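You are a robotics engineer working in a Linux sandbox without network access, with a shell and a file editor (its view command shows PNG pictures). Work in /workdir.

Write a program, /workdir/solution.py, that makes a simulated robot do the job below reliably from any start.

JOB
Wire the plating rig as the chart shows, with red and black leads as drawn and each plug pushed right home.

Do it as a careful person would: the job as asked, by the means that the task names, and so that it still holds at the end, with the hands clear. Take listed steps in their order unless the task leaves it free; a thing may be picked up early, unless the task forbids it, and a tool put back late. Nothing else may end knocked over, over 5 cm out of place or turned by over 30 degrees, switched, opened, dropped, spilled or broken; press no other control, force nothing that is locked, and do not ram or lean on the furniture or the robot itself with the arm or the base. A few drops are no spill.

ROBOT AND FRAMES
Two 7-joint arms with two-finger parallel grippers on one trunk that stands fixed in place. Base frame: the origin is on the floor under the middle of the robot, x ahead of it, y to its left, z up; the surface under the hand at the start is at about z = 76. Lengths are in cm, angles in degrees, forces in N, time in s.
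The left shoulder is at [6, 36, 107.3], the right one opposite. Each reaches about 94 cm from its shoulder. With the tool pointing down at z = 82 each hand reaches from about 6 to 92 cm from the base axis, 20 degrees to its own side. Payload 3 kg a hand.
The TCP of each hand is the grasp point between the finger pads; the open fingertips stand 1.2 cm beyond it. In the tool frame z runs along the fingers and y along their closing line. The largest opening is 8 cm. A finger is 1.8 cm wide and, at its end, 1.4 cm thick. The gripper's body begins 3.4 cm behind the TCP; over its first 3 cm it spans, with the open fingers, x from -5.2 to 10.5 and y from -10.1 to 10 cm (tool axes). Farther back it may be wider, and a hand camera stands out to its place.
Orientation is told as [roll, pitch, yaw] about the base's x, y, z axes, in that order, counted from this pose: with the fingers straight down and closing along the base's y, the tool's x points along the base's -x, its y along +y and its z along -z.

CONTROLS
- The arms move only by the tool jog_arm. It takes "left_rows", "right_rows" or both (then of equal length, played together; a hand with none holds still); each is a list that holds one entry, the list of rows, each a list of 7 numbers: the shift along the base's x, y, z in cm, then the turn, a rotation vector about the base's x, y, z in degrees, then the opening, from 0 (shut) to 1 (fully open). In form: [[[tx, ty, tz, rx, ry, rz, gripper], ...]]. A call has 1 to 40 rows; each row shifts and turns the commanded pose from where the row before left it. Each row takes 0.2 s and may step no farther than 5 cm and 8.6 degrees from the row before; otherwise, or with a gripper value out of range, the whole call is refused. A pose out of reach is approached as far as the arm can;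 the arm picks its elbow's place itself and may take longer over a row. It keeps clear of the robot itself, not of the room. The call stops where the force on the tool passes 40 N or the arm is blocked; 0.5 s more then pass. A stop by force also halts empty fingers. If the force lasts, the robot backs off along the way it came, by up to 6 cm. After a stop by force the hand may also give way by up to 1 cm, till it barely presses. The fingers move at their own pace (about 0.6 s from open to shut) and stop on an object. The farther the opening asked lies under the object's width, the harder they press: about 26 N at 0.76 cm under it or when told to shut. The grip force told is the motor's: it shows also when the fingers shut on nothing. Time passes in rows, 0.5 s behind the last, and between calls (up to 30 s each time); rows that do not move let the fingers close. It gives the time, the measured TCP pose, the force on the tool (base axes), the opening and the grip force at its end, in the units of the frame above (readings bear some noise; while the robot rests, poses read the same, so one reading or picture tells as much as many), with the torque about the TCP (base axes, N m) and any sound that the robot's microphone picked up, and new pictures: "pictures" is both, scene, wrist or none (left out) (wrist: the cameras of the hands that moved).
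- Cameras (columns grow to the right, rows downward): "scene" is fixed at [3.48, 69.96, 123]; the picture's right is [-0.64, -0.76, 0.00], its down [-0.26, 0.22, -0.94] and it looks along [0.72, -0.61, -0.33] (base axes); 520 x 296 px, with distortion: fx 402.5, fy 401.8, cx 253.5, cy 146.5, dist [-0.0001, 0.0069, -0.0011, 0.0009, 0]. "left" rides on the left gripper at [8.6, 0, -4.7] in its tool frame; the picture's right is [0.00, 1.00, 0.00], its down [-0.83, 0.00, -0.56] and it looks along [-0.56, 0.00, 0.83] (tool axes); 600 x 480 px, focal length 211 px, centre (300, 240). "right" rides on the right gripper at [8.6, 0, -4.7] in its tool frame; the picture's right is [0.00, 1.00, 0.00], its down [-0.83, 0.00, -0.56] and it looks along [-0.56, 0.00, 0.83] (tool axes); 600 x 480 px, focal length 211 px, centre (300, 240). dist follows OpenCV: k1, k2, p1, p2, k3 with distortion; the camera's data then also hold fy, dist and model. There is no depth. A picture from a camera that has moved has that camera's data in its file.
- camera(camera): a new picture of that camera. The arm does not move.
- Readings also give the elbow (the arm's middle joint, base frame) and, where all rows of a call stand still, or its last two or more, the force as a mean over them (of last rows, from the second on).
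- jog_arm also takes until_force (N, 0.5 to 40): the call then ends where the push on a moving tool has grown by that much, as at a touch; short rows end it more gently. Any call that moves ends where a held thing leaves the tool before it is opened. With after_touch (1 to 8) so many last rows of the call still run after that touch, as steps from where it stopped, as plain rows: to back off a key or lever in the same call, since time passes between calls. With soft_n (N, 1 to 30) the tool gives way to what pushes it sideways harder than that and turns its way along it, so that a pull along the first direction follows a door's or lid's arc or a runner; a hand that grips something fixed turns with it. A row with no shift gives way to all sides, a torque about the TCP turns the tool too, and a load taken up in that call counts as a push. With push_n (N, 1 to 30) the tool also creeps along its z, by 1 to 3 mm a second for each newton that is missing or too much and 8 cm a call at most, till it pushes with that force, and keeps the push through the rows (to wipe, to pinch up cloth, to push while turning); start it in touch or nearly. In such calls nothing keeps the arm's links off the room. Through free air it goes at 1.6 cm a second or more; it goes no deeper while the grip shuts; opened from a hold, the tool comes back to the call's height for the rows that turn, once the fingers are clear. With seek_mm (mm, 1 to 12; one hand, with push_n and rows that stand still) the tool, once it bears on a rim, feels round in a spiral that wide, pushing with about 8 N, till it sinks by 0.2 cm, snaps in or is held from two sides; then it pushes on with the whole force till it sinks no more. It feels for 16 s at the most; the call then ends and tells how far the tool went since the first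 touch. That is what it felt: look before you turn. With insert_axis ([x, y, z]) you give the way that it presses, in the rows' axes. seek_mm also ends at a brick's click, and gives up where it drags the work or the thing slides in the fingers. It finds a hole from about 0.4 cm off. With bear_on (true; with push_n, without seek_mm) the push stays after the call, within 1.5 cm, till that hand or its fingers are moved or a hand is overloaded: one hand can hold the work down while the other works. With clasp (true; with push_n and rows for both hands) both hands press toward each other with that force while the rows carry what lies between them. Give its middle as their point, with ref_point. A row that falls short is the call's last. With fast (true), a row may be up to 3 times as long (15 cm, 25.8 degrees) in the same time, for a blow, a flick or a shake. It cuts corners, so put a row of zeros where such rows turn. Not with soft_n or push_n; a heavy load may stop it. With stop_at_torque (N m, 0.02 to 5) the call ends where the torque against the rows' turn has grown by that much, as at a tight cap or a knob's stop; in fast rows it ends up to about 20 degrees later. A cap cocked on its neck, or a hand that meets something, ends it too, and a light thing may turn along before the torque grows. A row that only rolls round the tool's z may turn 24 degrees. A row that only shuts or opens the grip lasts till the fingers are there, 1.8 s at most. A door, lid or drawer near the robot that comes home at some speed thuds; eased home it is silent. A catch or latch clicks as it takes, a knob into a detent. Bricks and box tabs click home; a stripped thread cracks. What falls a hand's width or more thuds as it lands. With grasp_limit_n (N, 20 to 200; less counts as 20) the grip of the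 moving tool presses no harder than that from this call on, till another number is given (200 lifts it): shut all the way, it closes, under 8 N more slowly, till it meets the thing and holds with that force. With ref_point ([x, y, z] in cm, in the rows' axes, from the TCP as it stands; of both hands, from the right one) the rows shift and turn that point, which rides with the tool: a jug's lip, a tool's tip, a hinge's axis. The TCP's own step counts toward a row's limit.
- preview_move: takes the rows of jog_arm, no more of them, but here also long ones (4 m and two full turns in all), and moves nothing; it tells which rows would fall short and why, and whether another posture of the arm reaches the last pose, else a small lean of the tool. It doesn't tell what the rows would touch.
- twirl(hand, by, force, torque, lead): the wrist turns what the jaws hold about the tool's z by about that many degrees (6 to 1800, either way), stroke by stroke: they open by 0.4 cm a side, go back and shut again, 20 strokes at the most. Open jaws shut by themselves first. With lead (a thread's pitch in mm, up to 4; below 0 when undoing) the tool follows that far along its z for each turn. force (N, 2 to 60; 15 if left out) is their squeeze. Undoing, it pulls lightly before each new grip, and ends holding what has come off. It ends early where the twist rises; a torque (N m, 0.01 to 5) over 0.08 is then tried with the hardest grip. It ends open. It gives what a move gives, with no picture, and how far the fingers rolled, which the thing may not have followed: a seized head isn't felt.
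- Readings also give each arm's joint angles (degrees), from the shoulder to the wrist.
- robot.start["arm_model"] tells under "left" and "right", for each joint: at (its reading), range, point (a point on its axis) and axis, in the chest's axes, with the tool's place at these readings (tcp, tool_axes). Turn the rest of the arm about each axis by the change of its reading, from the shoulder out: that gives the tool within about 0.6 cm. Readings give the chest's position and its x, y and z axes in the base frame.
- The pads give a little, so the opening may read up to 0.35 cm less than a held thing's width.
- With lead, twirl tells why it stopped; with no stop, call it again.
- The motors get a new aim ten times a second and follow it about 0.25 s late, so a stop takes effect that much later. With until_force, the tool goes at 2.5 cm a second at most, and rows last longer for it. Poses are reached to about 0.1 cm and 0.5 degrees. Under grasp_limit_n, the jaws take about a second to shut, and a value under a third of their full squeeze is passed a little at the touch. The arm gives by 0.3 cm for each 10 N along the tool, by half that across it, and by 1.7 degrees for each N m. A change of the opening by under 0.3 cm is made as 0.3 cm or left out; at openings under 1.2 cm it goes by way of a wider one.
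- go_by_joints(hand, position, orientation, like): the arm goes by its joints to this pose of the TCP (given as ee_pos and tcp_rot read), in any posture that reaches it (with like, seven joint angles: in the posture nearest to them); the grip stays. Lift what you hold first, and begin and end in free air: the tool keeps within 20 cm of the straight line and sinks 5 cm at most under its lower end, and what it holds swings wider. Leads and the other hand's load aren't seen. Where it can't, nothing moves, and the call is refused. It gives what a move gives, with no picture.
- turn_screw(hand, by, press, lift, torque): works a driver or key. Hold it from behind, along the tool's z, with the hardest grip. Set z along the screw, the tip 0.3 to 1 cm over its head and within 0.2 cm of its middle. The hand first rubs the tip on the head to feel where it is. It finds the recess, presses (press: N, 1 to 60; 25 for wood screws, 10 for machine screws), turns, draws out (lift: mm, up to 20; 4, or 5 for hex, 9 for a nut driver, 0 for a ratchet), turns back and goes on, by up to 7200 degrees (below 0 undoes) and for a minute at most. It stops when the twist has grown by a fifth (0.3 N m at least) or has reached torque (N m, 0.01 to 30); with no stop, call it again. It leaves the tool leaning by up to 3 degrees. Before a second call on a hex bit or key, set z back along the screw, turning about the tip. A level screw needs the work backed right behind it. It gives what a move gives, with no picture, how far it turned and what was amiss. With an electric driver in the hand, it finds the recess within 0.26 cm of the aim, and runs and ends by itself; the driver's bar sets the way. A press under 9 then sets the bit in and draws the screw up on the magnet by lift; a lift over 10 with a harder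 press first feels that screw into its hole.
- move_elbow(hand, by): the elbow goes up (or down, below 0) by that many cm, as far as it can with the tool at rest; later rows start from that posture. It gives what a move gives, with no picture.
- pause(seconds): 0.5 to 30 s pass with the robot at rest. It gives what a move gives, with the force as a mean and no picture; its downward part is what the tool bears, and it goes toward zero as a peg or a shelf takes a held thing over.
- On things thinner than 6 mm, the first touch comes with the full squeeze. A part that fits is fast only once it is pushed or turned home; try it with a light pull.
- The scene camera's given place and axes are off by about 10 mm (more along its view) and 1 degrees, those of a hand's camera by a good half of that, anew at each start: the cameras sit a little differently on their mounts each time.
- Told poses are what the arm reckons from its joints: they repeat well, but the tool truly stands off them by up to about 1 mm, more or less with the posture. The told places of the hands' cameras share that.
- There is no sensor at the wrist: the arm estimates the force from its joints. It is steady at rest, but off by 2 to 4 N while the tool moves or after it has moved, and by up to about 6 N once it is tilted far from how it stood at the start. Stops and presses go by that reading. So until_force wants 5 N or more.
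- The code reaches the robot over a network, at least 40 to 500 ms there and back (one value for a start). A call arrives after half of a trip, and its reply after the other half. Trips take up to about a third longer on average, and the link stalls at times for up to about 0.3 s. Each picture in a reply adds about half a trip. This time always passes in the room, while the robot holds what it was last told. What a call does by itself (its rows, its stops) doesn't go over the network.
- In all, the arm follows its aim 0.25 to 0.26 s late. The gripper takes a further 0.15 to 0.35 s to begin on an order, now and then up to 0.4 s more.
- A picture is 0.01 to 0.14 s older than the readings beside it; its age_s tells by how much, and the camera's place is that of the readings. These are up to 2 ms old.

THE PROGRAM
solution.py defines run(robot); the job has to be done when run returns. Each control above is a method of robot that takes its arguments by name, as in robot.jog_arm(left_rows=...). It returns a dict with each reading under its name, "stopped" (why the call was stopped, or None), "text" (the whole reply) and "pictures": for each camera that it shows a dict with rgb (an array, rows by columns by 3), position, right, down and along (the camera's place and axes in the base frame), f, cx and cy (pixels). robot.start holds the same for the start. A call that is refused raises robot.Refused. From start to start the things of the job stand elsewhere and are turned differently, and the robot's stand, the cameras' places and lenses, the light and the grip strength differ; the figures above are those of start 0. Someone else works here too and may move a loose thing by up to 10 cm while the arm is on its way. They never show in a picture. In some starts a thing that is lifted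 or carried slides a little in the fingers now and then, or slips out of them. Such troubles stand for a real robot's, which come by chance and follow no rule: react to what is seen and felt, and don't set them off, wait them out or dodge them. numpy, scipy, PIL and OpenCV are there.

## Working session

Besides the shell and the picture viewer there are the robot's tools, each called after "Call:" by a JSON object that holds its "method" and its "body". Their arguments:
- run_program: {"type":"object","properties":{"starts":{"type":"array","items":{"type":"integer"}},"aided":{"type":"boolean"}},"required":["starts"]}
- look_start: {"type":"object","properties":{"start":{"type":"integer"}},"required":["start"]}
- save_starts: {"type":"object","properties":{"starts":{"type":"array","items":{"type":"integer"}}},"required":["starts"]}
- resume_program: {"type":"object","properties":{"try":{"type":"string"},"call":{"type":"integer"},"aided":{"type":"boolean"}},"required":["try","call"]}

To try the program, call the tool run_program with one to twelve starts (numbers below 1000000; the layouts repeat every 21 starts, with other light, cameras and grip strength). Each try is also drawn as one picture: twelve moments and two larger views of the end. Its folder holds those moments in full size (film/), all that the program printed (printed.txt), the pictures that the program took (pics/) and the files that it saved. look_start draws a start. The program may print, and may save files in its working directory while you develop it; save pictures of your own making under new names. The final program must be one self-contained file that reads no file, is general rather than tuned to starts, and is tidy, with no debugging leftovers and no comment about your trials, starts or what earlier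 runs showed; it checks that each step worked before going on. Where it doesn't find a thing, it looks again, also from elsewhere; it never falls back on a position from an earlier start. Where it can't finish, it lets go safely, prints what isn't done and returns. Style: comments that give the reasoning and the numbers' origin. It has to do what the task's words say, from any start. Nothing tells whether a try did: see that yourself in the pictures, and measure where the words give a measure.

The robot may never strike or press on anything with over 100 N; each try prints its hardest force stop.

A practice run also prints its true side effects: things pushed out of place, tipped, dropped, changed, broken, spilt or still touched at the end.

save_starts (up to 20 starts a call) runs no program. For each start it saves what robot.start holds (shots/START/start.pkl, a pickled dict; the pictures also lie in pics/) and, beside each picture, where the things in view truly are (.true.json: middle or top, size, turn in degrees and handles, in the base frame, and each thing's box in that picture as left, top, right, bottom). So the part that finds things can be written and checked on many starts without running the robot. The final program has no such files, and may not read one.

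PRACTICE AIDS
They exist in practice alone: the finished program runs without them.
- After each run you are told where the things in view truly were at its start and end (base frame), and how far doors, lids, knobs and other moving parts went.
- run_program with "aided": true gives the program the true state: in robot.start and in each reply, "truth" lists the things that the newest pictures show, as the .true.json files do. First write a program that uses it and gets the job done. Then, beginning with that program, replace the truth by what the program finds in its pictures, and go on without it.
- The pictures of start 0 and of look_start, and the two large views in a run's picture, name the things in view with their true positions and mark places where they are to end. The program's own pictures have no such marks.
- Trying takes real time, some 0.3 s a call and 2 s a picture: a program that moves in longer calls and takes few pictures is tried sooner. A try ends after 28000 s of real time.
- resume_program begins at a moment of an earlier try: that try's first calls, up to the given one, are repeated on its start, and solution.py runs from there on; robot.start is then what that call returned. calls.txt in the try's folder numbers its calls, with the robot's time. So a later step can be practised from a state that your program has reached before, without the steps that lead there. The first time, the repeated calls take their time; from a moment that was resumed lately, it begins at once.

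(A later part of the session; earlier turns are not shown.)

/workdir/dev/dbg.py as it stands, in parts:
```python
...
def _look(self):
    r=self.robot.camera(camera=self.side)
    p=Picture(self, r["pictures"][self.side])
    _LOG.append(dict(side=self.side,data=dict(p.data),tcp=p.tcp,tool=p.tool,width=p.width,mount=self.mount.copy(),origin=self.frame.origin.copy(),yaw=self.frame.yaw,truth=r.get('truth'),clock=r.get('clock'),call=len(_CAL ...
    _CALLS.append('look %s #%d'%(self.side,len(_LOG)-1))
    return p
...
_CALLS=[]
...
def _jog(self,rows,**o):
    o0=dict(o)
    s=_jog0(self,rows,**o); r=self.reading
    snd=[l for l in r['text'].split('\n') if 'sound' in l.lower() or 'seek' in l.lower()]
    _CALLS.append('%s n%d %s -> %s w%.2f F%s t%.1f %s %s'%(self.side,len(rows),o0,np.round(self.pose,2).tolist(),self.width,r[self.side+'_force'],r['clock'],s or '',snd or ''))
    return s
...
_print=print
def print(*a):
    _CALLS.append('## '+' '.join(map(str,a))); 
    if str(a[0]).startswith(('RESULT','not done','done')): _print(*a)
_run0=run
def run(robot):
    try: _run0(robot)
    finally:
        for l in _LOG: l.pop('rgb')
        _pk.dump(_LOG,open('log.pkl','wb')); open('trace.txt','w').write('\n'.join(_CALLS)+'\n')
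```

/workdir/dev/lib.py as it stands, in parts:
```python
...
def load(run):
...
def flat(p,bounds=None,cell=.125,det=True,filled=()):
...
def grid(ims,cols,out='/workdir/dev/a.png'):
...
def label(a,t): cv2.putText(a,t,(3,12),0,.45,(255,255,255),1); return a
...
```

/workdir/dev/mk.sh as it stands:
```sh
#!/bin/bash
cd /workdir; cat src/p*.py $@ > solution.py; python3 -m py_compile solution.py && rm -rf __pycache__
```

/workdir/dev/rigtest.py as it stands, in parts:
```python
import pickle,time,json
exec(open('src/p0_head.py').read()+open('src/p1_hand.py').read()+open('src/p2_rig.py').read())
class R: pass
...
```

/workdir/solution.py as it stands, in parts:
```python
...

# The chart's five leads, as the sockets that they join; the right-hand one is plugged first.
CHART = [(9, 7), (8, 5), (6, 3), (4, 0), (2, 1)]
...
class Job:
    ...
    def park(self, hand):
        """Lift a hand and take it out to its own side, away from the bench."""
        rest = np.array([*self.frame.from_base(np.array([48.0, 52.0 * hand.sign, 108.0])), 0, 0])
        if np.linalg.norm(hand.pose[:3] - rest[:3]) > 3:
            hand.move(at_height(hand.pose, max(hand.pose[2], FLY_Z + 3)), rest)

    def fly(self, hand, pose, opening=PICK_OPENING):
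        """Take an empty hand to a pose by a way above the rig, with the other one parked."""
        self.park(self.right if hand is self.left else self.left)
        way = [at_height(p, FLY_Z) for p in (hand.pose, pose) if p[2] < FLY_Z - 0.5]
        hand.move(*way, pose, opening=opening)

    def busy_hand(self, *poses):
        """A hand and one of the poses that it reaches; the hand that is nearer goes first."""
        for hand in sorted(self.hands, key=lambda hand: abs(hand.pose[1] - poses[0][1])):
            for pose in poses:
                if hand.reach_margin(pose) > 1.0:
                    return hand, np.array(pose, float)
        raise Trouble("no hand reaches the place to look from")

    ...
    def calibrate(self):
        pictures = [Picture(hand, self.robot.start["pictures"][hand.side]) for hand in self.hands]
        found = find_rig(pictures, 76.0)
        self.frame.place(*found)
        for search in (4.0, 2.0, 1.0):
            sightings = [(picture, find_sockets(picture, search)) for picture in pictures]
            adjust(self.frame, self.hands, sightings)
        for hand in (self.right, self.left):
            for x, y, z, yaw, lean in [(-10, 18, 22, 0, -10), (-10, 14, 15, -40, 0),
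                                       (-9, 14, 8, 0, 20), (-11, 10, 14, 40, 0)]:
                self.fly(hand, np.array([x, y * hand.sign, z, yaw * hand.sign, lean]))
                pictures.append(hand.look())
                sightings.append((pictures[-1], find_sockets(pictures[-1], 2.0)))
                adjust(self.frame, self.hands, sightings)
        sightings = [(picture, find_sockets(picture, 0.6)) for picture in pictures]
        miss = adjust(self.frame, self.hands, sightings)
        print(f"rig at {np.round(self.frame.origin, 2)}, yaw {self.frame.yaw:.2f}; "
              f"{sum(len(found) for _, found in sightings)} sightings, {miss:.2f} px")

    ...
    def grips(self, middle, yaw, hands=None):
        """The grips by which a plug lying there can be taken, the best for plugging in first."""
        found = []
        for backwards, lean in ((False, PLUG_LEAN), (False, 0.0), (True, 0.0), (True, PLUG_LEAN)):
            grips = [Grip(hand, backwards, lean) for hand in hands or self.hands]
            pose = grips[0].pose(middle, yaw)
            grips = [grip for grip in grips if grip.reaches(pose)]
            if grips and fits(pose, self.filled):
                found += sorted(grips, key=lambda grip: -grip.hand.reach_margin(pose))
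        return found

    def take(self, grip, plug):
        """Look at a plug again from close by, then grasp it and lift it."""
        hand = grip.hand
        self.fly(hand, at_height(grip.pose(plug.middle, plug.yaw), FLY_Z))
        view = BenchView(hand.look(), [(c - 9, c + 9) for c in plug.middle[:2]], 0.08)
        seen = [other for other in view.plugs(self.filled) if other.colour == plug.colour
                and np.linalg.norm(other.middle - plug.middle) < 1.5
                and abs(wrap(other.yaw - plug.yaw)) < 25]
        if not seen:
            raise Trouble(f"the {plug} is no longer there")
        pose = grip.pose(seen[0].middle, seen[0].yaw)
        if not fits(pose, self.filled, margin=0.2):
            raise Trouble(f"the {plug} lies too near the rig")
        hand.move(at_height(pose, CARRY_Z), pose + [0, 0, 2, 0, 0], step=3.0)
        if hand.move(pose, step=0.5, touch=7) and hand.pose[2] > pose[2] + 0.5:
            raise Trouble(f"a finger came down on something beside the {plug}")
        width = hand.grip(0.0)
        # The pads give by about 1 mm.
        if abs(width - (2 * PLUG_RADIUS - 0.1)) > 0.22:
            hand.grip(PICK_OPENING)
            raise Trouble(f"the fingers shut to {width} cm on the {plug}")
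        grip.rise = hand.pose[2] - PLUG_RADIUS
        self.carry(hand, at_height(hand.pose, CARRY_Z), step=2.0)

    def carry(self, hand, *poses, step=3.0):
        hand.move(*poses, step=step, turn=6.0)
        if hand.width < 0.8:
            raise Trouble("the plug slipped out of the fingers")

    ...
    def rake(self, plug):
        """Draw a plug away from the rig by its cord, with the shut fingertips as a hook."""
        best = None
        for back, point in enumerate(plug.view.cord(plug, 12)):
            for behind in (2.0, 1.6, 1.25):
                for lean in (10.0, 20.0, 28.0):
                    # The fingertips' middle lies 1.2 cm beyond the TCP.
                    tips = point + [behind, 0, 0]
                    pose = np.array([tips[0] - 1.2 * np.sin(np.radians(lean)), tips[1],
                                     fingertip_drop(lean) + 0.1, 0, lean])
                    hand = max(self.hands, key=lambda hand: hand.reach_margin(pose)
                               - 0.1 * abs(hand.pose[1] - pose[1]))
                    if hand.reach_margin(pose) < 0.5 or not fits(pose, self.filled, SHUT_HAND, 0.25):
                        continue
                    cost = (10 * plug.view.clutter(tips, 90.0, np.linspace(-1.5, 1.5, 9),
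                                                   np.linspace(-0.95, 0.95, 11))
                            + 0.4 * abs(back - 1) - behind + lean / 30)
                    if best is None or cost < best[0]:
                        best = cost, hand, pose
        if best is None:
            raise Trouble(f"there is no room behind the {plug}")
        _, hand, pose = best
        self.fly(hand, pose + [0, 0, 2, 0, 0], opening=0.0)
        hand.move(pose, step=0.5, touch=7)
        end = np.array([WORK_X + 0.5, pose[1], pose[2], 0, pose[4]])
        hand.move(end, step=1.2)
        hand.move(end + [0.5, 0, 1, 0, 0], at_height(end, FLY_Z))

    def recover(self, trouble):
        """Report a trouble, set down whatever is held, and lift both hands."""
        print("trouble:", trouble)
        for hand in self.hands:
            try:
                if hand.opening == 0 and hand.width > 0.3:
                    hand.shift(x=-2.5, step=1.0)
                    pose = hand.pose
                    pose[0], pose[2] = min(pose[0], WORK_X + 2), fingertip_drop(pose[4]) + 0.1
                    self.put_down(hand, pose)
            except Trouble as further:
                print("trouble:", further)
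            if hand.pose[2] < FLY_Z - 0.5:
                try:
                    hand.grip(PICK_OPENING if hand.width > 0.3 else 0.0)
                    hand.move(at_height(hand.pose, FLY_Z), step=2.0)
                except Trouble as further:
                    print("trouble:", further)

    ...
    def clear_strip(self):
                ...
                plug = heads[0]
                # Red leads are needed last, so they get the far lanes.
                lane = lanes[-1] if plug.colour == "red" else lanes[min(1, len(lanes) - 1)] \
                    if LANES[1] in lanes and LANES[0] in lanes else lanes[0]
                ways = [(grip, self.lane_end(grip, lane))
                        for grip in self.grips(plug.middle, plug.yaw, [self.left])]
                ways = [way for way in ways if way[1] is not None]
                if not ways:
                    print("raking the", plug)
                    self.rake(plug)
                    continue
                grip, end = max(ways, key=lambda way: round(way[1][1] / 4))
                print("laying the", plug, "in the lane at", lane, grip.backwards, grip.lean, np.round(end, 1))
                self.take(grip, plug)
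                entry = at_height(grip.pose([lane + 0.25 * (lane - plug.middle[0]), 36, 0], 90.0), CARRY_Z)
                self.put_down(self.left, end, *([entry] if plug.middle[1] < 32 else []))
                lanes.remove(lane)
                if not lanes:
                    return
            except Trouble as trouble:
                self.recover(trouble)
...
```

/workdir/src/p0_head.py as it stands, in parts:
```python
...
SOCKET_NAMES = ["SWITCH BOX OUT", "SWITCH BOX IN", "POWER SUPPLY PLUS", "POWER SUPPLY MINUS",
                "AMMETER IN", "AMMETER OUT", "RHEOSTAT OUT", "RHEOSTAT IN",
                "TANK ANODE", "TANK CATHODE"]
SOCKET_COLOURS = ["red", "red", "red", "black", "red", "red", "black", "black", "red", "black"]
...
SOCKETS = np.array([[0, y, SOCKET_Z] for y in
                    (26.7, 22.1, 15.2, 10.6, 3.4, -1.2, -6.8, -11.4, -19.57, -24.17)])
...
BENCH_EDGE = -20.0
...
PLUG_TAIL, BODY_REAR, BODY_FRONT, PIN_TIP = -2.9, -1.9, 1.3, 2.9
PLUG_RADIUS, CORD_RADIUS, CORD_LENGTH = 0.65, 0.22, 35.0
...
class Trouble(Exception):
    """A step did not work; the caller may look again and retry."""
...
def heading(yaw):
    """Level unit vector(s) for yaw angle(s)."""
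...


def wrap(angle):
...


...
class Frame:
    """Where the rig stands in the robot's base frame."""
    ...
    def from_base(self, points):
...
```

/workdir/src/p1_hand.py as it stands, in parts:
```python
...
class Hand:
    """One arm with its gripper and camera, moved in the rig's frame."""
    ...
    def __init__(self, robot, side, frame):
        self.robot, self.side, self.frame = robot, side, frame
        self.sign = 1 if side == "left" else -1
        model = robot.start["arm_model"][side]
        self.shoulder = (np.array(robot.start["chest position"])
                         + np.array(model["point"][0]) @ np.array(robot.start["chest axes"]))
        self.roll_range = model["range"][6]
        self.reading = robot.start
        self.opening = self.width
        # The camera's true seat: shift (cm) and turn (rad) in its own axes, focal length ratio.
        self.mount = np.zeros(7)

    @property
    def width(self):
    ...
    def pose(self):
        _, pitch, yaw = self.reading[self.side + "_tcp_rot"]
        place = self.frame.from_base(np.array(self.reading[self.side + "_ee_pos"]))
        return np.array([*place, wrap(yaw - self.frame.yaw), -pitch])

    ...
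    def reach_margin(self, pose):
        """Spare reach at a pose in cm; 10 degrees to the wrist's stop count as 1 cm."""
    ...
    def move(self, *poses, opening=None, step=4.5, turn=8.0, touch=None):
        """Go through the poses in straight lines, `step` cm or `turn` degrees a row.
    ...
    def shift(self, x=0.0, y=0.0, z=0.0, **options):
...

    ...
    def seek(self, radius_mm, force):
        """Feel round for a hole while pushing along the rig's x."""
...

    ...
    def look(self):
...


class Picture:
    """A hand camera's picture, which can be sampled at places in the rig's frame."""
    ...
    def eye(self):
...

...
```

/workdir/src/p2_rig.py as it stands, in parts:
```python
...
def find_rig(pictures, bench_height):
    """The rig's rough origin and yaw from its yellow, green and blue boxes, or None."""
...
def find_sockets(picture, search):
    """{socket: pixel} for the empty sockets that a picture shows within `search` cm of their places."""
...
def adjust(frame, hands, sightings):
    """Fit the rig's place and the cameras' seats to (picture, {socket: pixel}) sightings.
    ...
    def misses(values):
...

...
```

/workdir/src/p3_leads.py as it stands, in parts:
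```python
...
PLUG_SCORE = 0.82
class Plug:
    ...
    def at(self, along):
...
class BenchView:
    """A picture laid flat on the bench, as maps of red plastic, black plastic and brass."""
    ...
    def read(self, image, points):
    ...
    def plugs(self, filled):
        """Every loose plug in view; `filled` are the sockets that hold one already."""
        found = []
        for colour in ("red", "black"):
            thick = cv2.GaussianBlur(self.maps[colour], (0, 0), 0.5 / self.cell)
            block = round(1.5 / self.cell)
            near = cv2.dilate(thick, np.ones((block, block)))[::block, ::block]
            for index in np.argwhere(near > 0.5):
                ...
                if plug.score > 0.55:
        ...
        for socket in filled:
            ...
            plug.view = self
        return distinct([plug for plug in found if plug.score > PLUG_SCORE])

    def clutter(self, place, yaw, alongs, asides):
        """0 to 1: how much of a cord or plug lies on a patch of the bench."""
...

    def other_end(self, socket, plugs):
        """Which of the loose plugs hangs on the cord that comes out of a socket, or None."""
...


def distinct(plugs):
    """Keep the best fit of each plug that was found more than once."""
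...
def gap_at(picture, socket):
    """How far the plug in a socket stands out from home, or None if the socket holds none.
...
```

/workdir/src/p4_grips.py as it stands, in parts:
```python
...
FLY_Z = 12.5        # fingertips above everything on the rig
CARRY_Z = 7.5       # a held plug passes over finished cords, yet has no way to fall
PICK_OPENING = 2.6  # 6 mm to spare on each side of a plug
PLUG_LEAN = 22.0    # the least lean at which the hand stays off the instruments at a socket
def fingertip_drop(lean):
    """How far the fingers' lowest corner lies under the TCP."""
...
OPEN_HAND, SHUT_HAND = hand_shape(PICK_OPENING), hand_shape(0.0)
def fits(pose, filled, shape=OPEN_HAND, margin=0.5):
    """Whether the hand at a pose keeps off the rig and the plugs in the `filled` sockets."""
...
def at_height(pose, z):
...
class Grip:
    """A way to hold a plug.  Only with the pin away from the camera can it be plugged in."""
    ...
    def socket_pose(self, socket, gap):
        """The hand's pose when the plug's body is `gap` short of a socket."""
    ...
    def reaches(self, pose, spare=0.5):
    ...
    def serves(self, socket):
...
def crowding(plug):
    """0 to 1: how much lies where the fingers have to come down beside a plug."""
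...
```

```bash
cd /workdir; python3 - <<'E'
s=open('src/p3_leads.py').read()
s=s.replace("""        return distinct([plug for plug in found if plug.score > PLUG_SCORE])
""","""        return distinct([plug for plug in found if plug.score > PLUG_SCORE and self.read(
            self.visible, np.array([[plug.at(BODY_REAR), plug.at(1.8)]])).min() > 0.5])
""")
s=s.replace('''    def other_end(self''','''    def covered(self, plug):
        """How many cm of a plug's cord have a lead of the other colour lying on top."""
        cord = self.cord(plug, 28)
        points = cord[:-1] + np.linspace(0, 0.8, 5)[:, None, None] * np.diff(cord, axis=0)
        own, other = (self.read(self.maps[colour], points) for colour in
                      (("red", "black") if plug.colour == "red" else ("black", "red")))
        return 0.2 * np.sum(other > own + 0.2)

    def other_end(self''')
open('src/p3_leads.py','w').write(s)
s=open('src/p1_hand.py').read()
s=s.replace("""        self.mount = np.zeros(7)
""","""        self.mount = np.zeros(7)
        self.height_error = 0.0     # what the arm reckons too high, as felt on the bench
""")
s=s.replace("""        return np.array([*place, wrap(""","""        return np.array([*place[:2], place[2] - self.height_error, wrap(""")
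open('src/p1_hand.py','w').write(s)
s=open('src/p4_grips.py').read()
s=s.replace("CARRY_Z = 7.5       # a held plug passes over finished cords, yet has no way to fall","CARRY_Z = 8.8       # the hand's body above everything on the rig, and no higher")
open('src/p4_grips.py','w').write(s)
E
cat > src/p5_job.py <<'E'


# --------------------------------------------------------------------------------------------
# The job

# The chart's five leads, as the sockets that they join; the right-hand one is plugged first.
CHART = [(9, 7), (8, 5), (6, 3), (4, 0), (2, 1)]
# The lanes, as where a lead's left plug is laid.  4 cm leave room for a finger between them.
LANES = [(-17.0, 84.0), (-13.0, 80.0), (-9.0, 76.0), (-5.0, 72.0)]
WORK_X = -14.0          # here the hand fits at any yaw, well inside the bench's edge
BENCH_HEIGHT = 76.0     # as told; only where the search begins


class Job:
    def __init__(self, robot):
        self.robot, self.frame = robot, Frame()
        self.left, self.right = self.hands = [Hand(robot, side, self.frame)
                                              for side in ("left", "right")]
        self.filled = set()     # sockets that were seen to hold a plug
        self.misses = []        # places where a try at a plug has failed
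        self.last_y = 0.0       # where the plug in work was last seen or held

    # ---- Getting about and looking

    def park(self, hand):
        """Lift a hand and take it out to its own side, away from the bench."""
        rest = np.array([*self.frame.from_base(np.array([48.0, 52.0 * hand.sign, 108.0])), 0, 0])
        if np.linalg.norm(hand.pose[:3] - rest[:3]) > 3:
            hand.move(at_height(hand.pose, max(hand.pose[2], FLY_Z + 3)), rest)

    def fly(self, hand, pose, opening=PICK_OPENING):
        """Take an empty hand to a pose by a way above the rig, with the other one parked."""
        self.park(self.right if hand is self.left else self.left)
        way = [at_height(p, FLY_Z) for p in (hand.pose, pose) if p[2] < FLY_Z - 0.5]
        hand.move(*way, pose, opening=opening)

    def look_from(self, y, *stances):
        """A picture from the first stance near y that the nearer hand, or else the other, reaches.

        A stance is a left hand's pose with its y counted from there; the right hand mirrors it.
        """
        for hand in sorted(self.hands, key=lambda hand: abs(hand.pose[1] - y) + hand.pose[2]):
            for stance in stances:
                pose = np.array(stance) * [1, hand.sign, 1, hand.sign, 1] + [0, y, 0, 0, 0]
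                if hand.reach_margin(pose) > 1.0:
                    self.fly(hand, pose)
                    return hand.look()
        raise Trouble("no hand reaches the place to look from")

    def survey(self, y, attempt=0):
        """The bench for 30 cm on both sides of y; later attempts look from elsewhere."""
        y += (0, 7, -7)[attempt % 3]
        z = (22.0, 27.0)[attempt // 3 % 2]
        picture = self.look_from(y, (-7, 0, z, 0, 0), (-10, 0, z, 0, 0), (-13, 0, z, 0, 5))
        return BenchView(picture, ((BENCH_EDGE - 1, 9), (y - 40, y + 40)), 0.125)

    def loose_plugs(self, ys, attempt):
        """The plugs seen from above these places, each from the picture that shows it best."""
        plugs = [plug for y in ys for plug in self.survey(y, attempt).plugs(self.filled)]
        plugs.sort(key=lambda plug: abs(plug.middle[1] - plug.view.eye[1]) / 50 - plug.score)
        return [plug for i, plug in enumerate(plugs) if not any(
            other.view is not plug.view and other.colour == plug.colour
            and np.linalg.norm(other.middle - plug.middle) < 1.5 for other in plugs[:i])]

    def trouble_with(self, plug):
        """A rating of how hard a plug will be to take, in cm of detour that it is worth."""
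        return (4 * crowding(plug) + 30 * max(1.05 - plug.score, 0)
                + sum(5 for place in self.misses if np.linalg.norm(place - plug.middle) < 2.5))

    # ---- Setting up

    def locate_rig(self):
        """Find the rig in the first pictures, or else from other places; returns the pictures."""
        pictures = [Picture(hand, self.robot.start["pictures"][hand.side]) for hand in self.hands]
        for x, y, z, lean in [(58, 18, 104, 0), (52, 30, 112, 10), (60, 26, 100, 5), (0, 0, 0, 0)]:
            found = find_rig(pictures, BENCH_HEIGHT)
            if found:
                self.frame.place(*found)
                for search in (4.0, 2.0, 1.0):
                    sightings = [(picture, find_sockets(picture, search)) for picture in pictures]
                    if sum(len(sockets) for _, sockets in sightings) < 4:
                        break
                    adjust(self.frame, self.hands, sightings)
                else:
                    return pictures
            if z:
                self.frame.place(np.zeros(3), 0.0)
                for hand in self.hands:
                    hand.mount = np.zeros(7)
                    hand.move([x, y * hand.sign, z, 0, lean])
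                pictures = [hand.look() for hand in self.hands]
        raise Trouble("the rig is not to be seen")

    def calibrate(self):
        """Fix the rig and the cameras' seats from views at different heights, yaws and leans."""
        pictures = self.locate_rig()
        sightings = [(picture, find_sockets(picture, 1.0)) for picture in pictures]
        for hand in (self.right, self.left):
            for x, y, z, yaw, lean in [(-10, 18, 22, 0, -10), (-11, 10, 14, 40, 0),
                                       (-9, 14, 9, 0, 20), (-10, 18, 15, -40, 0)]:
                self.fly(hand, np.array([x, y * hand.sign, z, yaw * hand.sign, lean]))
                pictures.append(hand.look())
                sightings.append((pictures[-1], find_sockets(pictures[-1], 2.0)))
                adjust(self.frame, self.hands, sightings)
        sightings = [(picture, find_sockets(picture, 0.6)) for picture in pictures]
        miss = adjust(self.frame, self.hands, sightings)
        count = sum(len(sockets) for _, sockets in sightings)
        if count < 20 or miss > 1.0:
            raise Trouble("the cameras do not agree on where the sockets are")
        for hand in (self.right, self.left):
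            self.feel_bench(hand)
        print(f"rig at {np.round(self.frame.origin, 2)}, yaw {self.frame.yaw:.2f}; "
              f"{count} sightings, {miss:.2f} px", [round(h.height_error, 2) for h in self.hands])

    def feel_bench(self, hand):
        """The cameras give the bench's height to 2 mm; a grasp needs it to 1 mm."""
        for x, y in ((-12, 44), (-6, 48), (-16, 50)):
            pose = np.array([x, y * hand.sign, fingertip_drop(PLUG_LEAN), 0, PLUG_LEAN])
            self.fly(hand, pose + [0, 0, 1.8, 0, 0])
            touched = hand.move(pose - [0, 0, 0.7, 0, 0], step=0.15, touch=6)
            error = hand.pose[2] - pose[2]
            hand.move(at_height(pose, FLY_Z))
            if touched and abs(error) < 0.33:
                hand.height_error = error
                return

    # ---- Handling one plug

    def grips(self, middle, yaw, hands=None):
        """The grips by which a plug lying there can be taken, the best for plugging in first."""
        found = []
        for backwards, lean in ((False, PLUG_LEAN), (False, 0.0), (True, 0.0), (True, PLUG_LEAN)):
            grips = [Grip(hand, backwards, lean) for hand in hands or self.hands]
            pose = grips[0].pose([*middle[:2], PLUG_RADIUS], yaw)
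            grips = [grip for grip in grips if grip.reaches(pose)]
            if grips and fits(pose, self.filled):
                found += sorted(grips, key=lambda grip: -grip.hand.reach_margin(pose))
        return found

    def lower(self, hand, pose):
        """Go gently down to a pose on the bench; returns how far above it something is in the way."""
        hand.move(pose + [0, 0, 1.6, 0, 0], step=2.5)
        hand.move(pose, step=0.25, touch=6)
        return hand.pose[2] - pose[2]

    def look_closer(self, grip, plug):
        """The hand's pose for a grip, from a new picture taken right above it."""
        self.fly(grip.hand, at_height(grip.pose(plug.middle, plug.yaw), FLY_Z))
        view = BenchView(grip.hand.look(), [(c - 8, c + 8) for c in plug.middle[:2]], 0.08)
        for seen in view.plugs(self.filled):
            apart = seen.middle - plug.middle
            if (seen.colour == plug.colour and abs(wrap(seen.yaw - plug.yaw)) < 25
                    and np.linalg.norm(apart) < 1.5 and abs(apart @ heading(plug.yaw + 90)) < 0.9):
                pose = grip.pose(seen.middle, seen.yaw)
                if not fits(pose, self.filled, margin=0.2):
                    raise Trouble(f"the {plug} lies too near the rig")
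                return seen, pose
        raise Trouble(f"the {plug} is no longer there")

    def take(self, grip, plug):
        """Grasp a plug and lift it."""
        hand = grip.hand
        self.misses.append(plug.middle)
        for _ in range(4):
            plug, pose = self.look_closer(grip, plug)
            hand.move(at_height(pose, CARRY_Z))
            if self.lower(hand, pose) < 0.2:
                break
            # A finger stands on a neighbouring lead.  Opening under light pressure rolls it aside.
            hand.shift(z=-0.12)
            hand.grip(PICK_OPENING + 3.0)
            hand.shift(z=2.0)
        else:
            raise Trouble(f"there is no room for the fingers beside the {plug}")
        width = hand.grip(0.0)
        # The pads give by about 1 mm.
        if abs(width - (2 * PLUG_RADIUS - 0.1)) > 0.22:
            hand.grip(PICK_OPENING)
            raise Trouble(f"the fingers shut to {width} cm on the {plug}")
        self.misses.pop()
        grip.rise = hand.pose[2] - PLUG_RADIUS
        self.carry(hand, at_height(hand.pose, CARRY_Z), step=2.0)

    def carry(self, hand, *poses, step=3.0):
        try:
            hand.move(*poses, step=step, turn=6.0)
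        finally:
            self.last_y = hand.pose[1]
        if hand.width < 0.8:
            raise Trouble("the plug slipped out of the fingers")

    def draw_to(self, hand, goal):
        """Carry a plug to above a pose.  A lead that is pulled to the right first comes out
        along its own line, since it would take any lead along that it is dragged across."""
        way = [at_height(goal, CARRY_Z)]
        if hand.pose[1] > goal[1] + 20 and hand.pose[3] * goal[3] >= -1e-6 and hand.pose[3] < 0:
            corner = np.array([hand.pose[0], goal[1] + 15, CARRY_Z, *hand.pose[3:]])
            if hand.reach_margin(corner) > 0.5:
                way.insert(0, corner)
        self.carry(hand, *way)

    def put_down(self, hand, pose):
        self.carry(hand, pose + [0, 0, 1.5, 0, 0], step=2.5)
        hand.move(pose + [0, 0, 0.15, 0, 0], step=0.3, touch=6)
        hand.grip(PICK_OPENING)
        hand.move(at_height(hand.pose, FLY_Z))

    def rake(self, plug):
        """Draw a plug away from the rig by its cord, with the shut fingertips as a hook."""
        best = None
        for back, point in enumerate(plug.view.cord(plug, 12)):
            for behind in (2.0, 1.6, 1.25):
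                for lean in (10.0, 20.0, 28.0):
                    # The fingertips' middle lies 1.2 cm beyond the TCP.
                    tips = point + [behind, 0, 0]
                    pose = np.array([tips[0] - 1.2 * np.sin(np.radians(lean)), tips[1],
                                     fingertip_drop(lean) + 0.12, 0, lean])
                    hand = max(self.hands, key=lambda hand: hand.reach_margin(pose)
                               - 0.5 * abs(hand.pose[1] - pose[1]))
                    if hand.reach_margin(pose) < 0.5:
                        hand = self.right if hand is self.left else self.left
                    if hand.reach_margin(pose) < 0.5 or not fits(pose, self.filled, SHUT_HAND, 0.25):
                        continue
                    cost = (10 * plug.view.clutter(tips, 90.0, np.linspace(-1.5, 1.5, 9),
                                                   np.linspace(-0.95, 0.95, 11))
                            + 0.4 * abs(back - 1) - behind + lean / 30)
                    if best is None or cost < best[0]:
                        best = cost, hand, pose
        self.misses.append(plug.middle)
        if best is None:
            raise Trouble(f"there is no room behind the {plug}")
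        _, hand, pose = best
        self.fly(hand, at_height(pose, FLY_Z), opening=0.0)
        self.lower(hand, pose)
        end = np.array([max(min(WORK_X + 2, pose[0] - 4), WORK_X - 1), *pose[1:]])
        hand.move(at_height(end, hand.pose[2]), step=1.2)
        hand.move(hand.pose + [0.5, 0, 1, 0, 0], at_height(end, FLY_Z))

    def recover(self, trouble):
        """Report a trouble, set down whatever is held, and lift both hands."""
        print("trouble:", trouble)
        for hand in self.hands:
            try:
                if hand.opening == 0 and hand.width > 0.8:
                    pose = hand.pose
                    pose[0], pose[2] = min(pose[0], WORK_X + 2), fingertip_drop(pose[4]) + 0.1
                    self.carry(hand, at_height(pose, max(hand.pose[2], 3.0)), step=1.5)
                    self.put_down(hand, pose)
            except Trouble as further:
                print("trouble:", further)
            if hand.pose[2] < FLY_Z - 0.5:
                try:
                    hand.grip(max(hand.opening, PICK_OPENING if hand.width > 0.3 else 0.0))
                    hand.move(at_height(hand.pose, FLY_Z), step=2.0)
                except Trouble as further:
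                    print("trouble:", further)

    # ---- Clearing the strip in front of the rig

    def lane_end(self, grip, lane):
        """The farthest pose in a lane at which this grip can lay a lead's left plug, or None."""
        for y in np.arange(lane[1], 66.0, -2.0):
            for yaw in (90.0, 75.0, 105.0):
                pose = grip.pose([lane[0], y, PLUG_RADIUS], yaw)
                if grip.reaches(pose) and fits(pose, self.filled):
                    return pose
        return None

    def clear_strip(self):
        """Pull all leads but one into the lanes, nearest first, each by its left plug."""
        lanes, failures = list(LANES), 0
        for _ in range(25):
            try:
                heads = [plug for plug in self.loose_plugs([45, 14], failures)
                         if 0 < plug.yaw < 180 and plug.middle[1] < 60]
                print("heads:", ", ".join(f"{p} {p.yaw:.0f} s{p.score:.2f} c{crowding(p):.2f} o{p.view.covered(p):.1f}" for p in heads))
                if len(heads) <= 1:
                    return

                def ways(plug):
                    found = [(grip, self.lane_end(grip, lanes[0]))
                             for grip in self.grips(plug.middle, plug.yaw, [self.left])]
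                    return [way for way in found if way[1] is not None]

                plug = min(heads, key=lambda plug: plug.middle[0] + self.trouble_with(plug)
                           + 6 * min(plug.view.covered(plug), 1.0) + (0 if ways(plug) else 5))
                if not ways(plug):
                    print("raking the", plug)
                    self.rake(plug)
                    continue
                grip, end = max(ways(plug), key=lambda way: round(way[1][1] / 3))
                print("laying the", plug, "in the lane at", lanes[0], grip.backwards, grip.lean, np.round(end, 1))
                self.take(grip, plug)
                entry = grip.pose([lanes[0][0], max(plug.middle[1] + 8, 26), 0], 90.0)
                self.carry(self.left, at_height(entry, CARRY_Z), at_height(end, CARRY_Z))
                self.put_down(self.left, end)
                lanes.pop(0)
                if not lanes:
                    return
            except Trouble as trouble:
                failures += 1
                self.recover(trouble)

    # ---- Making the connections

    def free_end(self, colours, attempt):
        """The right-hand plug of a loose lead: of the one that lies nearest to the rig."""
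        for y in (self.last_y, 35.0, -15.0, 60.0):
            plugs = [plug for plug in self.survey(y, attempt).plugs(self.filled)
                     if plug.colour in colours and (plug.yaw < 30 or attempt >= 6)]
            if plugs:
                return min(plugs, key=lambda plug: self.trouble_with(plug)
                           + min(plug.middle[1], 28) + 0.3 * plug.middle[0])
        raise Trouble(f"no loose {' or '.join(colours)} lead is to be seen")

    def far_end(self, socket, attempt):
        """The loose plug of the lead that is plugged into a socket."""
        for offset in (18.0, -12.0):
            view = self.survey(SOCKETS[socket, 1] + offset, attempt)
            plug = view.other_end(socket, view.plugs(self.filled))
            if plug:
                return plug
        raise Trouble(f"the other end of the lead in {SOCKET_NAMES[socket]} is not to be seen")

    def resting_place(self, grip, socket, anchor):
        """Where to lay the held plug so that one of the hands can take it on to its socket.

        That is left of all finished cords if may be, and with slack to an `anchor` socket.
        """
        edge = max(SOCKETS[k, 1] for k in self.filled | {socket})
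        side = -1 if anchor is None else 1
        for y in edge + np.array([7, 10, 13, 16, 19, 22, 4, 1, -2, -6]):
            for yaw in side * np.array([50.0, 70.0, 90.0]):
                middle = np.array([WORK_X, y, PLUG_RADIUS])
                pose = grip.pose(middle, yaw)
                if anchor is not None and np.linalg.norm(middle - SOCKETS[anchor]) > CORD_LENGTH - 3:
                    continue
                # The cord's spring may turn the plug a little when it is let go.
                if grip.reaches(pose) and fits(pose, self.filled) and all(
                        any(other.serves(socket) for other in self.grips(middle, turned))
                        for turned in (yaw, side * min(abs(yaw) + 25, 95))):
                    return pose
        return None

    def push_home(self, grip, socket):
        """Push the held plug, whose pin is in the socket, until it bottoms, and let go."""
        hand = grip.hand
        # The socket's spring takes about 12 N, 4 mm before the bottom.
        beyond = grip.socket_pose(socket, -0.9)[0] - hand.pose[0]
        hand.shift(x=beyond, step=0.15, touch=20)
        print("pushed to", round(grip.socket_pose(socket, 0)[0] - hand.pose[0], 2))
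        hand.grip(PICK_OPENING)
        hand.move(hand.pose + [-1, 0, 3, 0, 0], at_height(hand.pose - [2, 0, 0, 0, 0], FLY_Z), step=2.0)

    def insert(self, grip, socket):
        """Bring the held plug's pin into a socket; returns whether it went in."""
        hand = grip.hand
        pin = PIN_TIP - BODY_FRONT
        before, home = grip.socket_pose(socket, pin + 0.8), grip.socket_pose(socket, 0.0)
        self.draw_to(hand, before - [4, 0, 0, 0, 0])
        self.carry(hand, before + [-1.5, 0, 1.5, 0, 0], before, step=1.5)
        self.carry(hand, before)
        hand.move(home, step=0.25, touch=7)
        print("touch at", round(home[0] - hand.pose[0], 2))
        if home[0] - hand.pose[0] > pin - 0.6:
            hand.seek(5, 9)
            print("seek to", round(home[0] - hand.pose[0], 2))
        if home[0] - hand.pose[0] > pin - 0.6 or hand.width < 0.8:
            self.carry(hand, before - [1.5, 0, 0, 0, 0], step=1.0)
            return False
        self.push_home(grip, socket)
        return True

    def gap(self, socket):
        """Look down on a socket: how far its plug stands out from home, or None for no plug."""
        picture = self.look_from(SOCKETS[socket, 1], (-2, 7.4, 13, 60, 0), (-4.5, 7.4, 13, 60, 0),
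                                 (-6, 7.4, 13, 60, 5))
        return gap_at(picture, socket)

    def check(self, socket):
        """Whether a socket holds a plug right home; one that stands out is pushed once more."""
        for _ in range(3):
            gap = self.gap(socket)
            print("gap", socket, gap and round(gap, 2))
            if gap is None:
                self.filled.discard(socket)
                return False
            self.filled.add(socket)
            if gap < 0.22:
                return True
            grip = max((Grip(hand, False, PLUG_LEAN) for hand in self.hands),
                       key=lambda grip: grip.hand.reach_margin(grip.socket_pose(socket, 0)))
            pose = grip.socket_pose(socket, gap)
            self.fly(grip.hand, at_height(pose, FLY_Z))
            if self.lower(grip.hand, pose) > 0.3 or grip.hand.grip(0.0) < 0.8:
                grip.hand.grip(PICK_OPENING)
                raise Trouble(f"the plug in {SOCKET_NAMES[socket]} could not be taken again")
            self.push_home(grip, socket)
        return False

    def plug_in(self, socket, anchor=None):
        """Fill a socket: from a loose lead, or with the other end of the lead in `anchor`."""
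        failures = 0
        for _ in range(16):
            try:
                if socket not in self.filled:
                    plug = (self.free_end([SOCKET_COLOURS[socket]], failures) if anchor is None
                            else self.far_end(anchor, failures))
                    self.last_y = plug.middle[1]
                    if not self.bring(plug, socket, anchor):
                        continue
                if self.check(socket):
                    print(SOCKET_NAMES[socket], "is plugged")
                    return
            except Trouble as trouble:
                failures += 1
                self.recover(trouble)
        raise Trouble(f"{SOCKET_NAMES[socket]} could not be plugged")

    def bring(self, plug, socket, anchor):
        """Take a plug one step toward its socket; returns whether it is in."""
        grips = self.grips(plug.middle, plug.yaw)
        for grip in grips:
            if grip.serves(socket):
                print("taking the", plug, round(plug.yaw), grip.hand.side, "to", socket)
                self.take(grip, plug)
                if self.insert(grip, socket):
                    return True
                print("trouble: the pin did not find", SOCKET_NAMES[socket])
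                place = self.resting_place(grip, socket, anchor)
                if place is None:
                    raise Trouble("there is no good place to lay the plug down")
                self.carry(grip.hand, at_height(grip.hand.pose, CARRY_Z), at_height(place, CARRY_Z))
                self.put_down(grip.hand, place)
                return False
        for grip in grips:
            place = self.resting_place(grip, socket, anchor)
            if place is not None:
                print("handing over the", plug, round(plug.yaw), grip.hand.side, np.round(place, 1))
                self.take(grip, plug)
                self.draw_to(grip.hand, place)
                self.put_down(grip.hand, place)
                return False
        print("raking the", plug)
        self.rake(plug)
        return False

    def wire(self):
        # The lead that was left in front of the rig goes first; either colour suits the tank.
        self.last_y = -15.0
        first = self.free_end(["red", "black"], 0)
        order = sorted(CHART[:2], key=lambda pair: SOCKET_COLOURS[pair[0]] != first.colour)
        self.last_y = first.middle[1]
        for right, left in order + CHART[2:]:
            self.plug_in(right)
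            self.plug_in(left, right)
            self.last_y, self.misses = 35.0, []


def run(robot):
    job = Job(robot)
    try:
        job.calibrate()
        job.clear_strip()
        job.wire()
        print("RESULT", [job.check(k) for k in range(10)])
    except Trouble as trouble:
        job.recover(trouble)
        print("not done", trouble)
    for hand in job.hands:
        job.park(hand)
E
python3 - <<'E'
s=open('/workdir/dev/dbg.py').read()
s=s.replace("""    _CALLS.append('%s n%d""","""    if r.get('truth') and self.opening==0 and self.width>.8:
        T=[self.frame.from_base(np.array(t['centre'])) for t in r['truth'] if t['name'].endswith('plug')]
        if T:
            c=min(T,key=lambda c:np.linalg.norm(c-self.pose[:3])); d=c-self.pose[:3]; y=self.pose[3]
            if np.linalg.norm(d)<5: snd.append('inhand %.2f %.2f %.2f'%(d@heading(y),d@heading(y+90),d[2]))
    s0=s and s.replace('the force on the tool','F')[:75]
    _CALLS.append('%s n%d""").replace("s or '',snd","s0 or '',snd")
s=s.replace("""        for l in _LOG: l.pop('rgb')
""","""        for l in _LOG: l.pop('rgb')
        _print('troubles',sum('## trouble' in c for c in _CALLS),'rakes',sum('## raking' in c for c in _CALLS),'relays',sum('## handing' in c for c in _CALLS),'seeks',sum('## seek' in c for c in _CALLS))
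""")
open('/workdir/dev/dbg.py','w').write(s)
E
dev/mk.sh dev/dbg.py
```

```text
(no output)
```

Call:
{"method": "run_program", "body": {"starts": [0,2,20], "aided": true}}

```text
start 0: the program ran to its end; ended at 607 s after 292 calls; force stops 0; side effects: none; picture: runs/009_start0/film.png
truly, at the start (base frame, cm): red lead middle [62.9, -3.1, 76.3]; red plug middle [63.1, 17.1, 76.6], turned 179.0 degrees; red plug middle [62.8, -23.3, 76.6], turned 0.0 degrees; black lead middle [67.1, 8.1, 76.3]; black plug middle [68.5, 28.3, 76.6], turned 168.0 degrees; black plug middle [65.8, -12.1, 76.6], turned 4.0 degrees; red lead middle [67.9, -2.6, 76.3]; red plug middle [68.8, 17.5, 76.6], turned 177.0 degrees; red plug middle [67.3, -22.8, 76.6], turned -2.0 degrees; black lead middle [72.6, 6.7, 76.3]; black plug middle [72.9, 26.9, 76.6], turned -2.0 degrees; black plug middle [72.3, -13.4, 76.6], turned 178.0 degrees; red lead middle [71.9, -0.9, 76.6]; red plug middle [76.6, 18.7, 76.6], turned 165.0 degrees; red plug middle [70.5, -20.9, 76.6], turned 3.0 degrees
truly, at the end (base frame, cm): red lead middle [61.4, -16.2, 72.7]; red plug middle [55.6, -16.1, 55.7], turned 6.0 degrees; red plug middle [77.7, -16.5, 79.8], turned -95.0 degrees; black lead middle [67.1, -14.8, 77.9]; black plug middle [77.7, -8.3, 79.8], turned -86.0 degrees; black plug middle [77.7, -21.1, 79.8], turned 92.0 degrees; red lead middle [69.4, 59.7, 76.4]; red plug middle [67.3, 39.7, 76.7], turned 170.0 degrees; black lead middle [67.6, 28.8, 75.6]; black plug middle [55.1, 28.6, 67.2], turned 23.0 degrees; black plug middle [77.7, 16.4, 76.7], turned 4.0 degrees; red lead middle [69.9, 49.8, 76.3]; red plug middle [64.8, 30.3, 76.7], turned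 -27.0 degrees
truly, parts that move: caliper jaw slides from 0 (shut) to 130 (open) mm: -0 at the start, -0 to -0 on the way, -0 at the end
not done AMMETER OUT could not be plugged
troubles 17 rakes 4 relays 2 seeks 1

start 2: the program ran to its end; ended at 464 s after 291 calls; force stops 0; side effects: none; picture: runs/009_start2/film.png
truly, at the start (base frame, cm): red lead middle [62.7, -3.2, 76.3]; red plug middle [61.6, 17.0, 76.6], turned -177.0 degrees; red plug middle [63.9, -23.3, 76.6], turned 4.0 degrees; black lead middle [67.5, 10.1, 76.3]; black plug middle [68.1, 30.3, 76.6], turned 127.0 degrees; black plug middle [66.9, -10.1, 76.6], turned 38.0 degrees; red lead middle [68.8, -2.0, 76.3]; red plug middle [70.7, 18.1, 76.6], turned -12.0 degrees; red plug middle [68.5, -22.2, 76.6], turned 180.0 degrees; black lead middle [72.8, 8.0, 76.3]; black plug middle [73.7, 28.2, 76.6], turned 168.0 degrees; black plug middle [72.0, -12.1, 76.6], turned 10.0 degrees; red lead middle [75.6, -2.4, 76.3]; red plug middle [75.5, 17.8, 76.6], turned 180.0 degrees; red plug middle [75.8, -22.6, 76.6], turned 1.0 degrees
truly, at the end (base frame, cm): red lead middle [61.5, 66.9, 76.3]; red plug middle [60.9, 46.7, 76.6], turned 176.0 degrees; black lead middle [63.1, 62.4, 76.4]; black plug middle [61.3, 42.3, 76.6], turned -12.0 degrees; red lead middle [66.8, 59.1, 76.5]; red plug middle [62.0, 39.6, 76.7], turned 160.0 degrees; black lead middle [66.9, 54.0, 76.3]; black plug middle [70.3, 73.9, 76.7], turned 152.0 degrees; black plug middle [61.9, 34.5, 76.7], turned 19.0 degrees; red lead middle [67.6, -7.4, 77.9]; red plug middle [77.7, 1.9, 79.8], turned -91.0 degrees; red plug middle [77.7, -16.5, 79.8], turned -93.0 degrees
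truly, parts that move: caliper jaw slides from 0 (shut) to 130 (open) mm: -0 at the start, -0 to -0 on the way, -0 at the end
not done TANK CATHODE could not be plugged
troubles 1 rakes 20 relays 1 seeks 2

start 20: the program ran to its end; ended at 482 s after 270 calls; force stops 0; side effects: none; picture: runs/009_start20/film.png
truly, at the start (base frame, cm): red lead middle [62.3, -12.0, 76.3]; red plug middle [62.9, 8.2, 76.6], turned 178.0 degrees; red plug middle [61.9, -32.2, 76.6], turned -1.0 degrees; black lead middle [65.7, -5.2, 76.3]; black plug middle [66.0, 15.0, 76.6], turned 175.0 degrees; black plug middle [65.4, -25.4, 76.6], turned 3.0 degrees; red lead middle [75.1, -0.7, 76.4]; red plug middle [75.1, 19.5, 76.6], turned -180.0 degrees; red plug middle [76.7, -20.8, 76.6], turned 7.0 degrees; black lead middle [71.7, -4.0, 76.3]; black plug middle [71.7, 16.2, 76.6], turned 176.0 degrees; black plug middle [71.7, -24.2, 76.6], turned 4.0 degrees; red lead middle [75.4, -9.8, 76.3]; red plug middle [76.3, 10.0, 76.6], turned -171.0 degrees; red plug middle [74.8, -29.6, 76.6], turned 12.0 degrees; plating rig middle [82.8, -7.0, 81.1], turned -90.0 degrees
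truly, at the end (base frame, cm): black lead middle [61.4, -31.1, 72.7]; black plug middle [55.6, -31.2, 55.7], turned -4.0 degrees; black plug middle [77.7, -31.1, 79.8], turned 93.0 degrees; red lead middle [73.9, 45.2, 76.4]; red plug middle [75.6, 25.1, 76.7], turned 5.0 degrees; black lead middle [69.8, 49.1, 76.3]; black plug middle [69.9, 28.9, 76.7], turned 7.0 degrees; red lead middle [67.7, -17.4, 77.9]; red plug middle [77.7, -8.1, 79.8], turned -90.0 degrees; red plug middle [77.7, -26.5, 79.8], turned -92.0 degrees
truly, parts that move: caliper jaw slides from 0 (shut) to 130 (open) mm: -0 at the start, -0 to -0 on the way, -0 at the end
not done RHEOSTAT IN could not be plugged
troubles 17 rakes 3 relays 2 seeks 3
```

```bash
cd /workdir; for s in 0 20; do grep '^##' runs/009_start$s/trace.txt | grep -v heads| cut -c3-110 | uniq -c | head -42; done; grep -A14 "## taking" runs/009_start20/trace.txt | sed -n 1,15p | cut -c1-170
```

```text
      1  rig at [78.98  3.02 76.05], yaw -0.03; 59 sightings, 0.17 px [np.float64(0.04), np.float64(-0.03)]
      1  laying the red plug at (-15.9, 14.1) in the lane at (-17.0, 84.0) False 0.0 [-17.   82.9   1.3  90.    0. ]
      1  raking the black plug at (-10.5, 25.1)
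      1  laying the black plug at (-15.2, 24.9) in the lane at (-13.0, 80.0) True 0.0 [-13.   79.7   1.3 -90.    0. 
      1  raking the red plug at (-10.2, 14.4)
      1  laying the red plug at (-15.2, 14.2) in the lane at (-9.0, 76.0) True 0.0 [ -9.   75.7   1.3 -90.    0. ]
      1  raking the red plug at (-2.4, 15.4)
      1  raking the black plug at (-6.6, 22.4)
      1  laying the red plug at (-13.2, 16.0) in the lane at (-5.0, 72.0) False 0.0 [-5.  70.9  1.3 90.   0. ]
      1  handing over the black plug at (-13.6, 39.3) -92 left [-14.7 -16.3   1.6 -50.   22. ]
      1  taking the black plug at (-14.2, -17.2) -50 right to 9
      1  touch at 0.5
      1  pushed to -0.07
      1  gap 9 -0.04
      1  TANK CATHODE is plugged
      1  taking the black plug at (-18.1, 6.6) 90 right to 7
      1  touch at 1.47
      1  seek to 0.53
      1  pushed to 0.01
      1  gap 7 -0.08
      1  RHEOSTAT IN is plugged
      1  handing over the red plug at (-17.0, 43.8) -90 left [-14.7  -3.6   1.6 -50.   22. ]
      1  taking the red plug at (-14.2, -4.7) -60 right to 8
      1  touch at 0.48
      1  pushed to 0.45
      1  gap 8 0.52
      1  pushed to -0.01
      1  gap 8 -0.08
      1  TANK ANODE is plugged
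     16  trouble: the other end of the lead in TANK ANODE is not to be seen
      1  trouble: AMMETER OUT could not be plugged
      1  not done AMMETER OUT could not be plugged
      1  rig at [78.93 -7.04 76.17], yaw 0.27; 64 sightings, 0.13 px [np.float64(-0.24), np.float64(-0.14)]
      1  laying the red plug at (-16.1, 15.1) in the lane at (-17.0, 84.0) True 0.0 [-17.   83.7   1.3 -90.    0. ]
      1  laying the black plug at (-12.9, 21.7) in the lane at (-13.0, 80.0) True 0.0 [-13.   79.7   1.3 -90.    0. 
      1  raking the black plug at (-7.4, 22.9)
      1  laying the black plug at (-11.6, 23.2) in the lane at (-9.0, 76.0) False 0.0 [-9.  74.9  1.3 90.   0. ]
      1  raking the red plug at (-4.0, 26.3)
      1  laying the red plug at (-13.9, 26.1) in the lane at (-5.0, 72.0) True 0.0 [ -5.   71.7   1.3 -90.    0. ]
      1  raking the red plug at (-4.6, -17.7)
      1  handing over the red plug at (-12.4, -17.8) -102 right [-14.7 -11.7   1.3 -50.    0. ]
      1  taking the red plug at (-14.4, -12.9) -56 right to 8
      1  touch at 1.39
      1  seek to 0.38
      1  pushed to -0.13
      1  gap 8 0.04
      1  TANK ANODE is plugged
      1  taking the red plug at (-12.2, 11.8) 72 right to 5
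      1  touch at 1.26
      1  seek to 0.44
      1  pushed to -0.02
      1  gap 5 -0.08
      1  AMMETER OUT is plugged
      1  handing over the black plug at (-13.2, 39.5) -90 left [-14.7   6.6   1.6 -50.   22. ]
      1  taking the black plug at (-14.1, 5.4) -52 right to 9
      1  touch at 1.18
      1  seek to 0.58
      1  pushed to 0.04
      1  gap 9 0.08
      1  TANK CATHODE is plugged
     16  trouble: the other end of the lead in TANK CATHODE is not to be seen
      1  trouble: RHEOSTAT IN could not be plugged
      1  not done RHEOSTAT IN could not be plugged
## taking the red plug at (-14.4, -12.9) -56 right to 8
right n8 {} -> [-14.94, -11.99, 12.55, -56.37, 22.5] w2.55 F[0.9, 1.9, 1.4] t247.5  
look right #29
right n1 {} -> [-15.11, -12.01, 8.82, -53.97, 21.9] w2.55 F[-0.8, 2.6, 0.8] t248.8  
right n3 {} -> [-15.14, -12.16, 3.14, -54.17, 21.9] w2.55 F[0.5, 3.3, 2.5] t250.1  
right n7 {'until_force': 6} -> [-15.16, -12.06, 1.63, -54.17, 21.9] w2.55 F[-0.7, 3.1, 2.1] t252.1  
right n3 {} -> [-15.16, -12.07, 1.63, -54.17, 21.9] w1.17 F[-0.6, 3.1, 2.2] t253.8  ['inhand 1.00 -0.02 -1.20']
right n4 {} -> [-15.16, -12.08, 8.76, -53.97, 21.8] w1.17 F[0.2, 2.5, 0.2] t255.4  ['inhand 0.99 -0.02 -1.13']
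right n9 {} -> [-8.78, -19.45, 8.69, 0.23, 22.3] w1.17 F[0.0, 2.9, 1.8] t258.7  ['inhand 0.96 0.02 -1.16']
right n5 {} -> [-4.81, -19.66, 4.69, 0.13, 21.9] w1.17 F[0.1, 3.0, 0.9] t261.2  ['inhand 0.98 0.01 -1.16']
right n1 {} -> [-4.74, -19.54, 4.8, 0.13, 21.9] w1.17 F[-0.3, 2.7, 0.8] t262.1  ['inhand 0.92 -0.01 -1.17']
right n10 {'until_force': 7} -> [-3.79, -19.55, 4.71, 0.13, 21.9] w1.17 F[0.0, 1.0, 1.6] t264.1 stopped in row 7 (right hand): F changed by as much as was asked; the comm
## touch at 1.39
right n3 {'seek_mm': 5, 'push_n': 9, 'insert_axis': [0.9999889154861887, 0.004708386640482537, 0.0]} -> [-2.78, -19.48, 4.79, -0.47, 21.7] w1.17 F[-1.5, 1.6, 1.3] t267.4 
## seek to 0.38
```

```bash
cd /workdir; cat > dev/sv3.py <<'E'
# surveys on a common y axis: sv3.py run first last [cols] [cell]
exec(open('/workdir/dev/lib.py').read())
ims=[]
for arg in sys.argv[1].split(','):
  run,a,b=arg.split(':')
  for k,p in enumerate(load(run)):
    if int(a)<=k<=int(b) and p.tcp[2]>95:
        im,v=flat(p,((-24,3),(p.eye[1]-36,p.eye[1]+36)),float(sys.argv[3]) if len(sys.argv)>3 else .19,False)
        ims.append(label(im,'%s #%d'%(run[9:],k)))
grid(ims,int(sys.argv[2]))
E
python3 dev/sv3.py 009_start0:8:45,009_start20:8:40 5
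```

```text
(no output)
```

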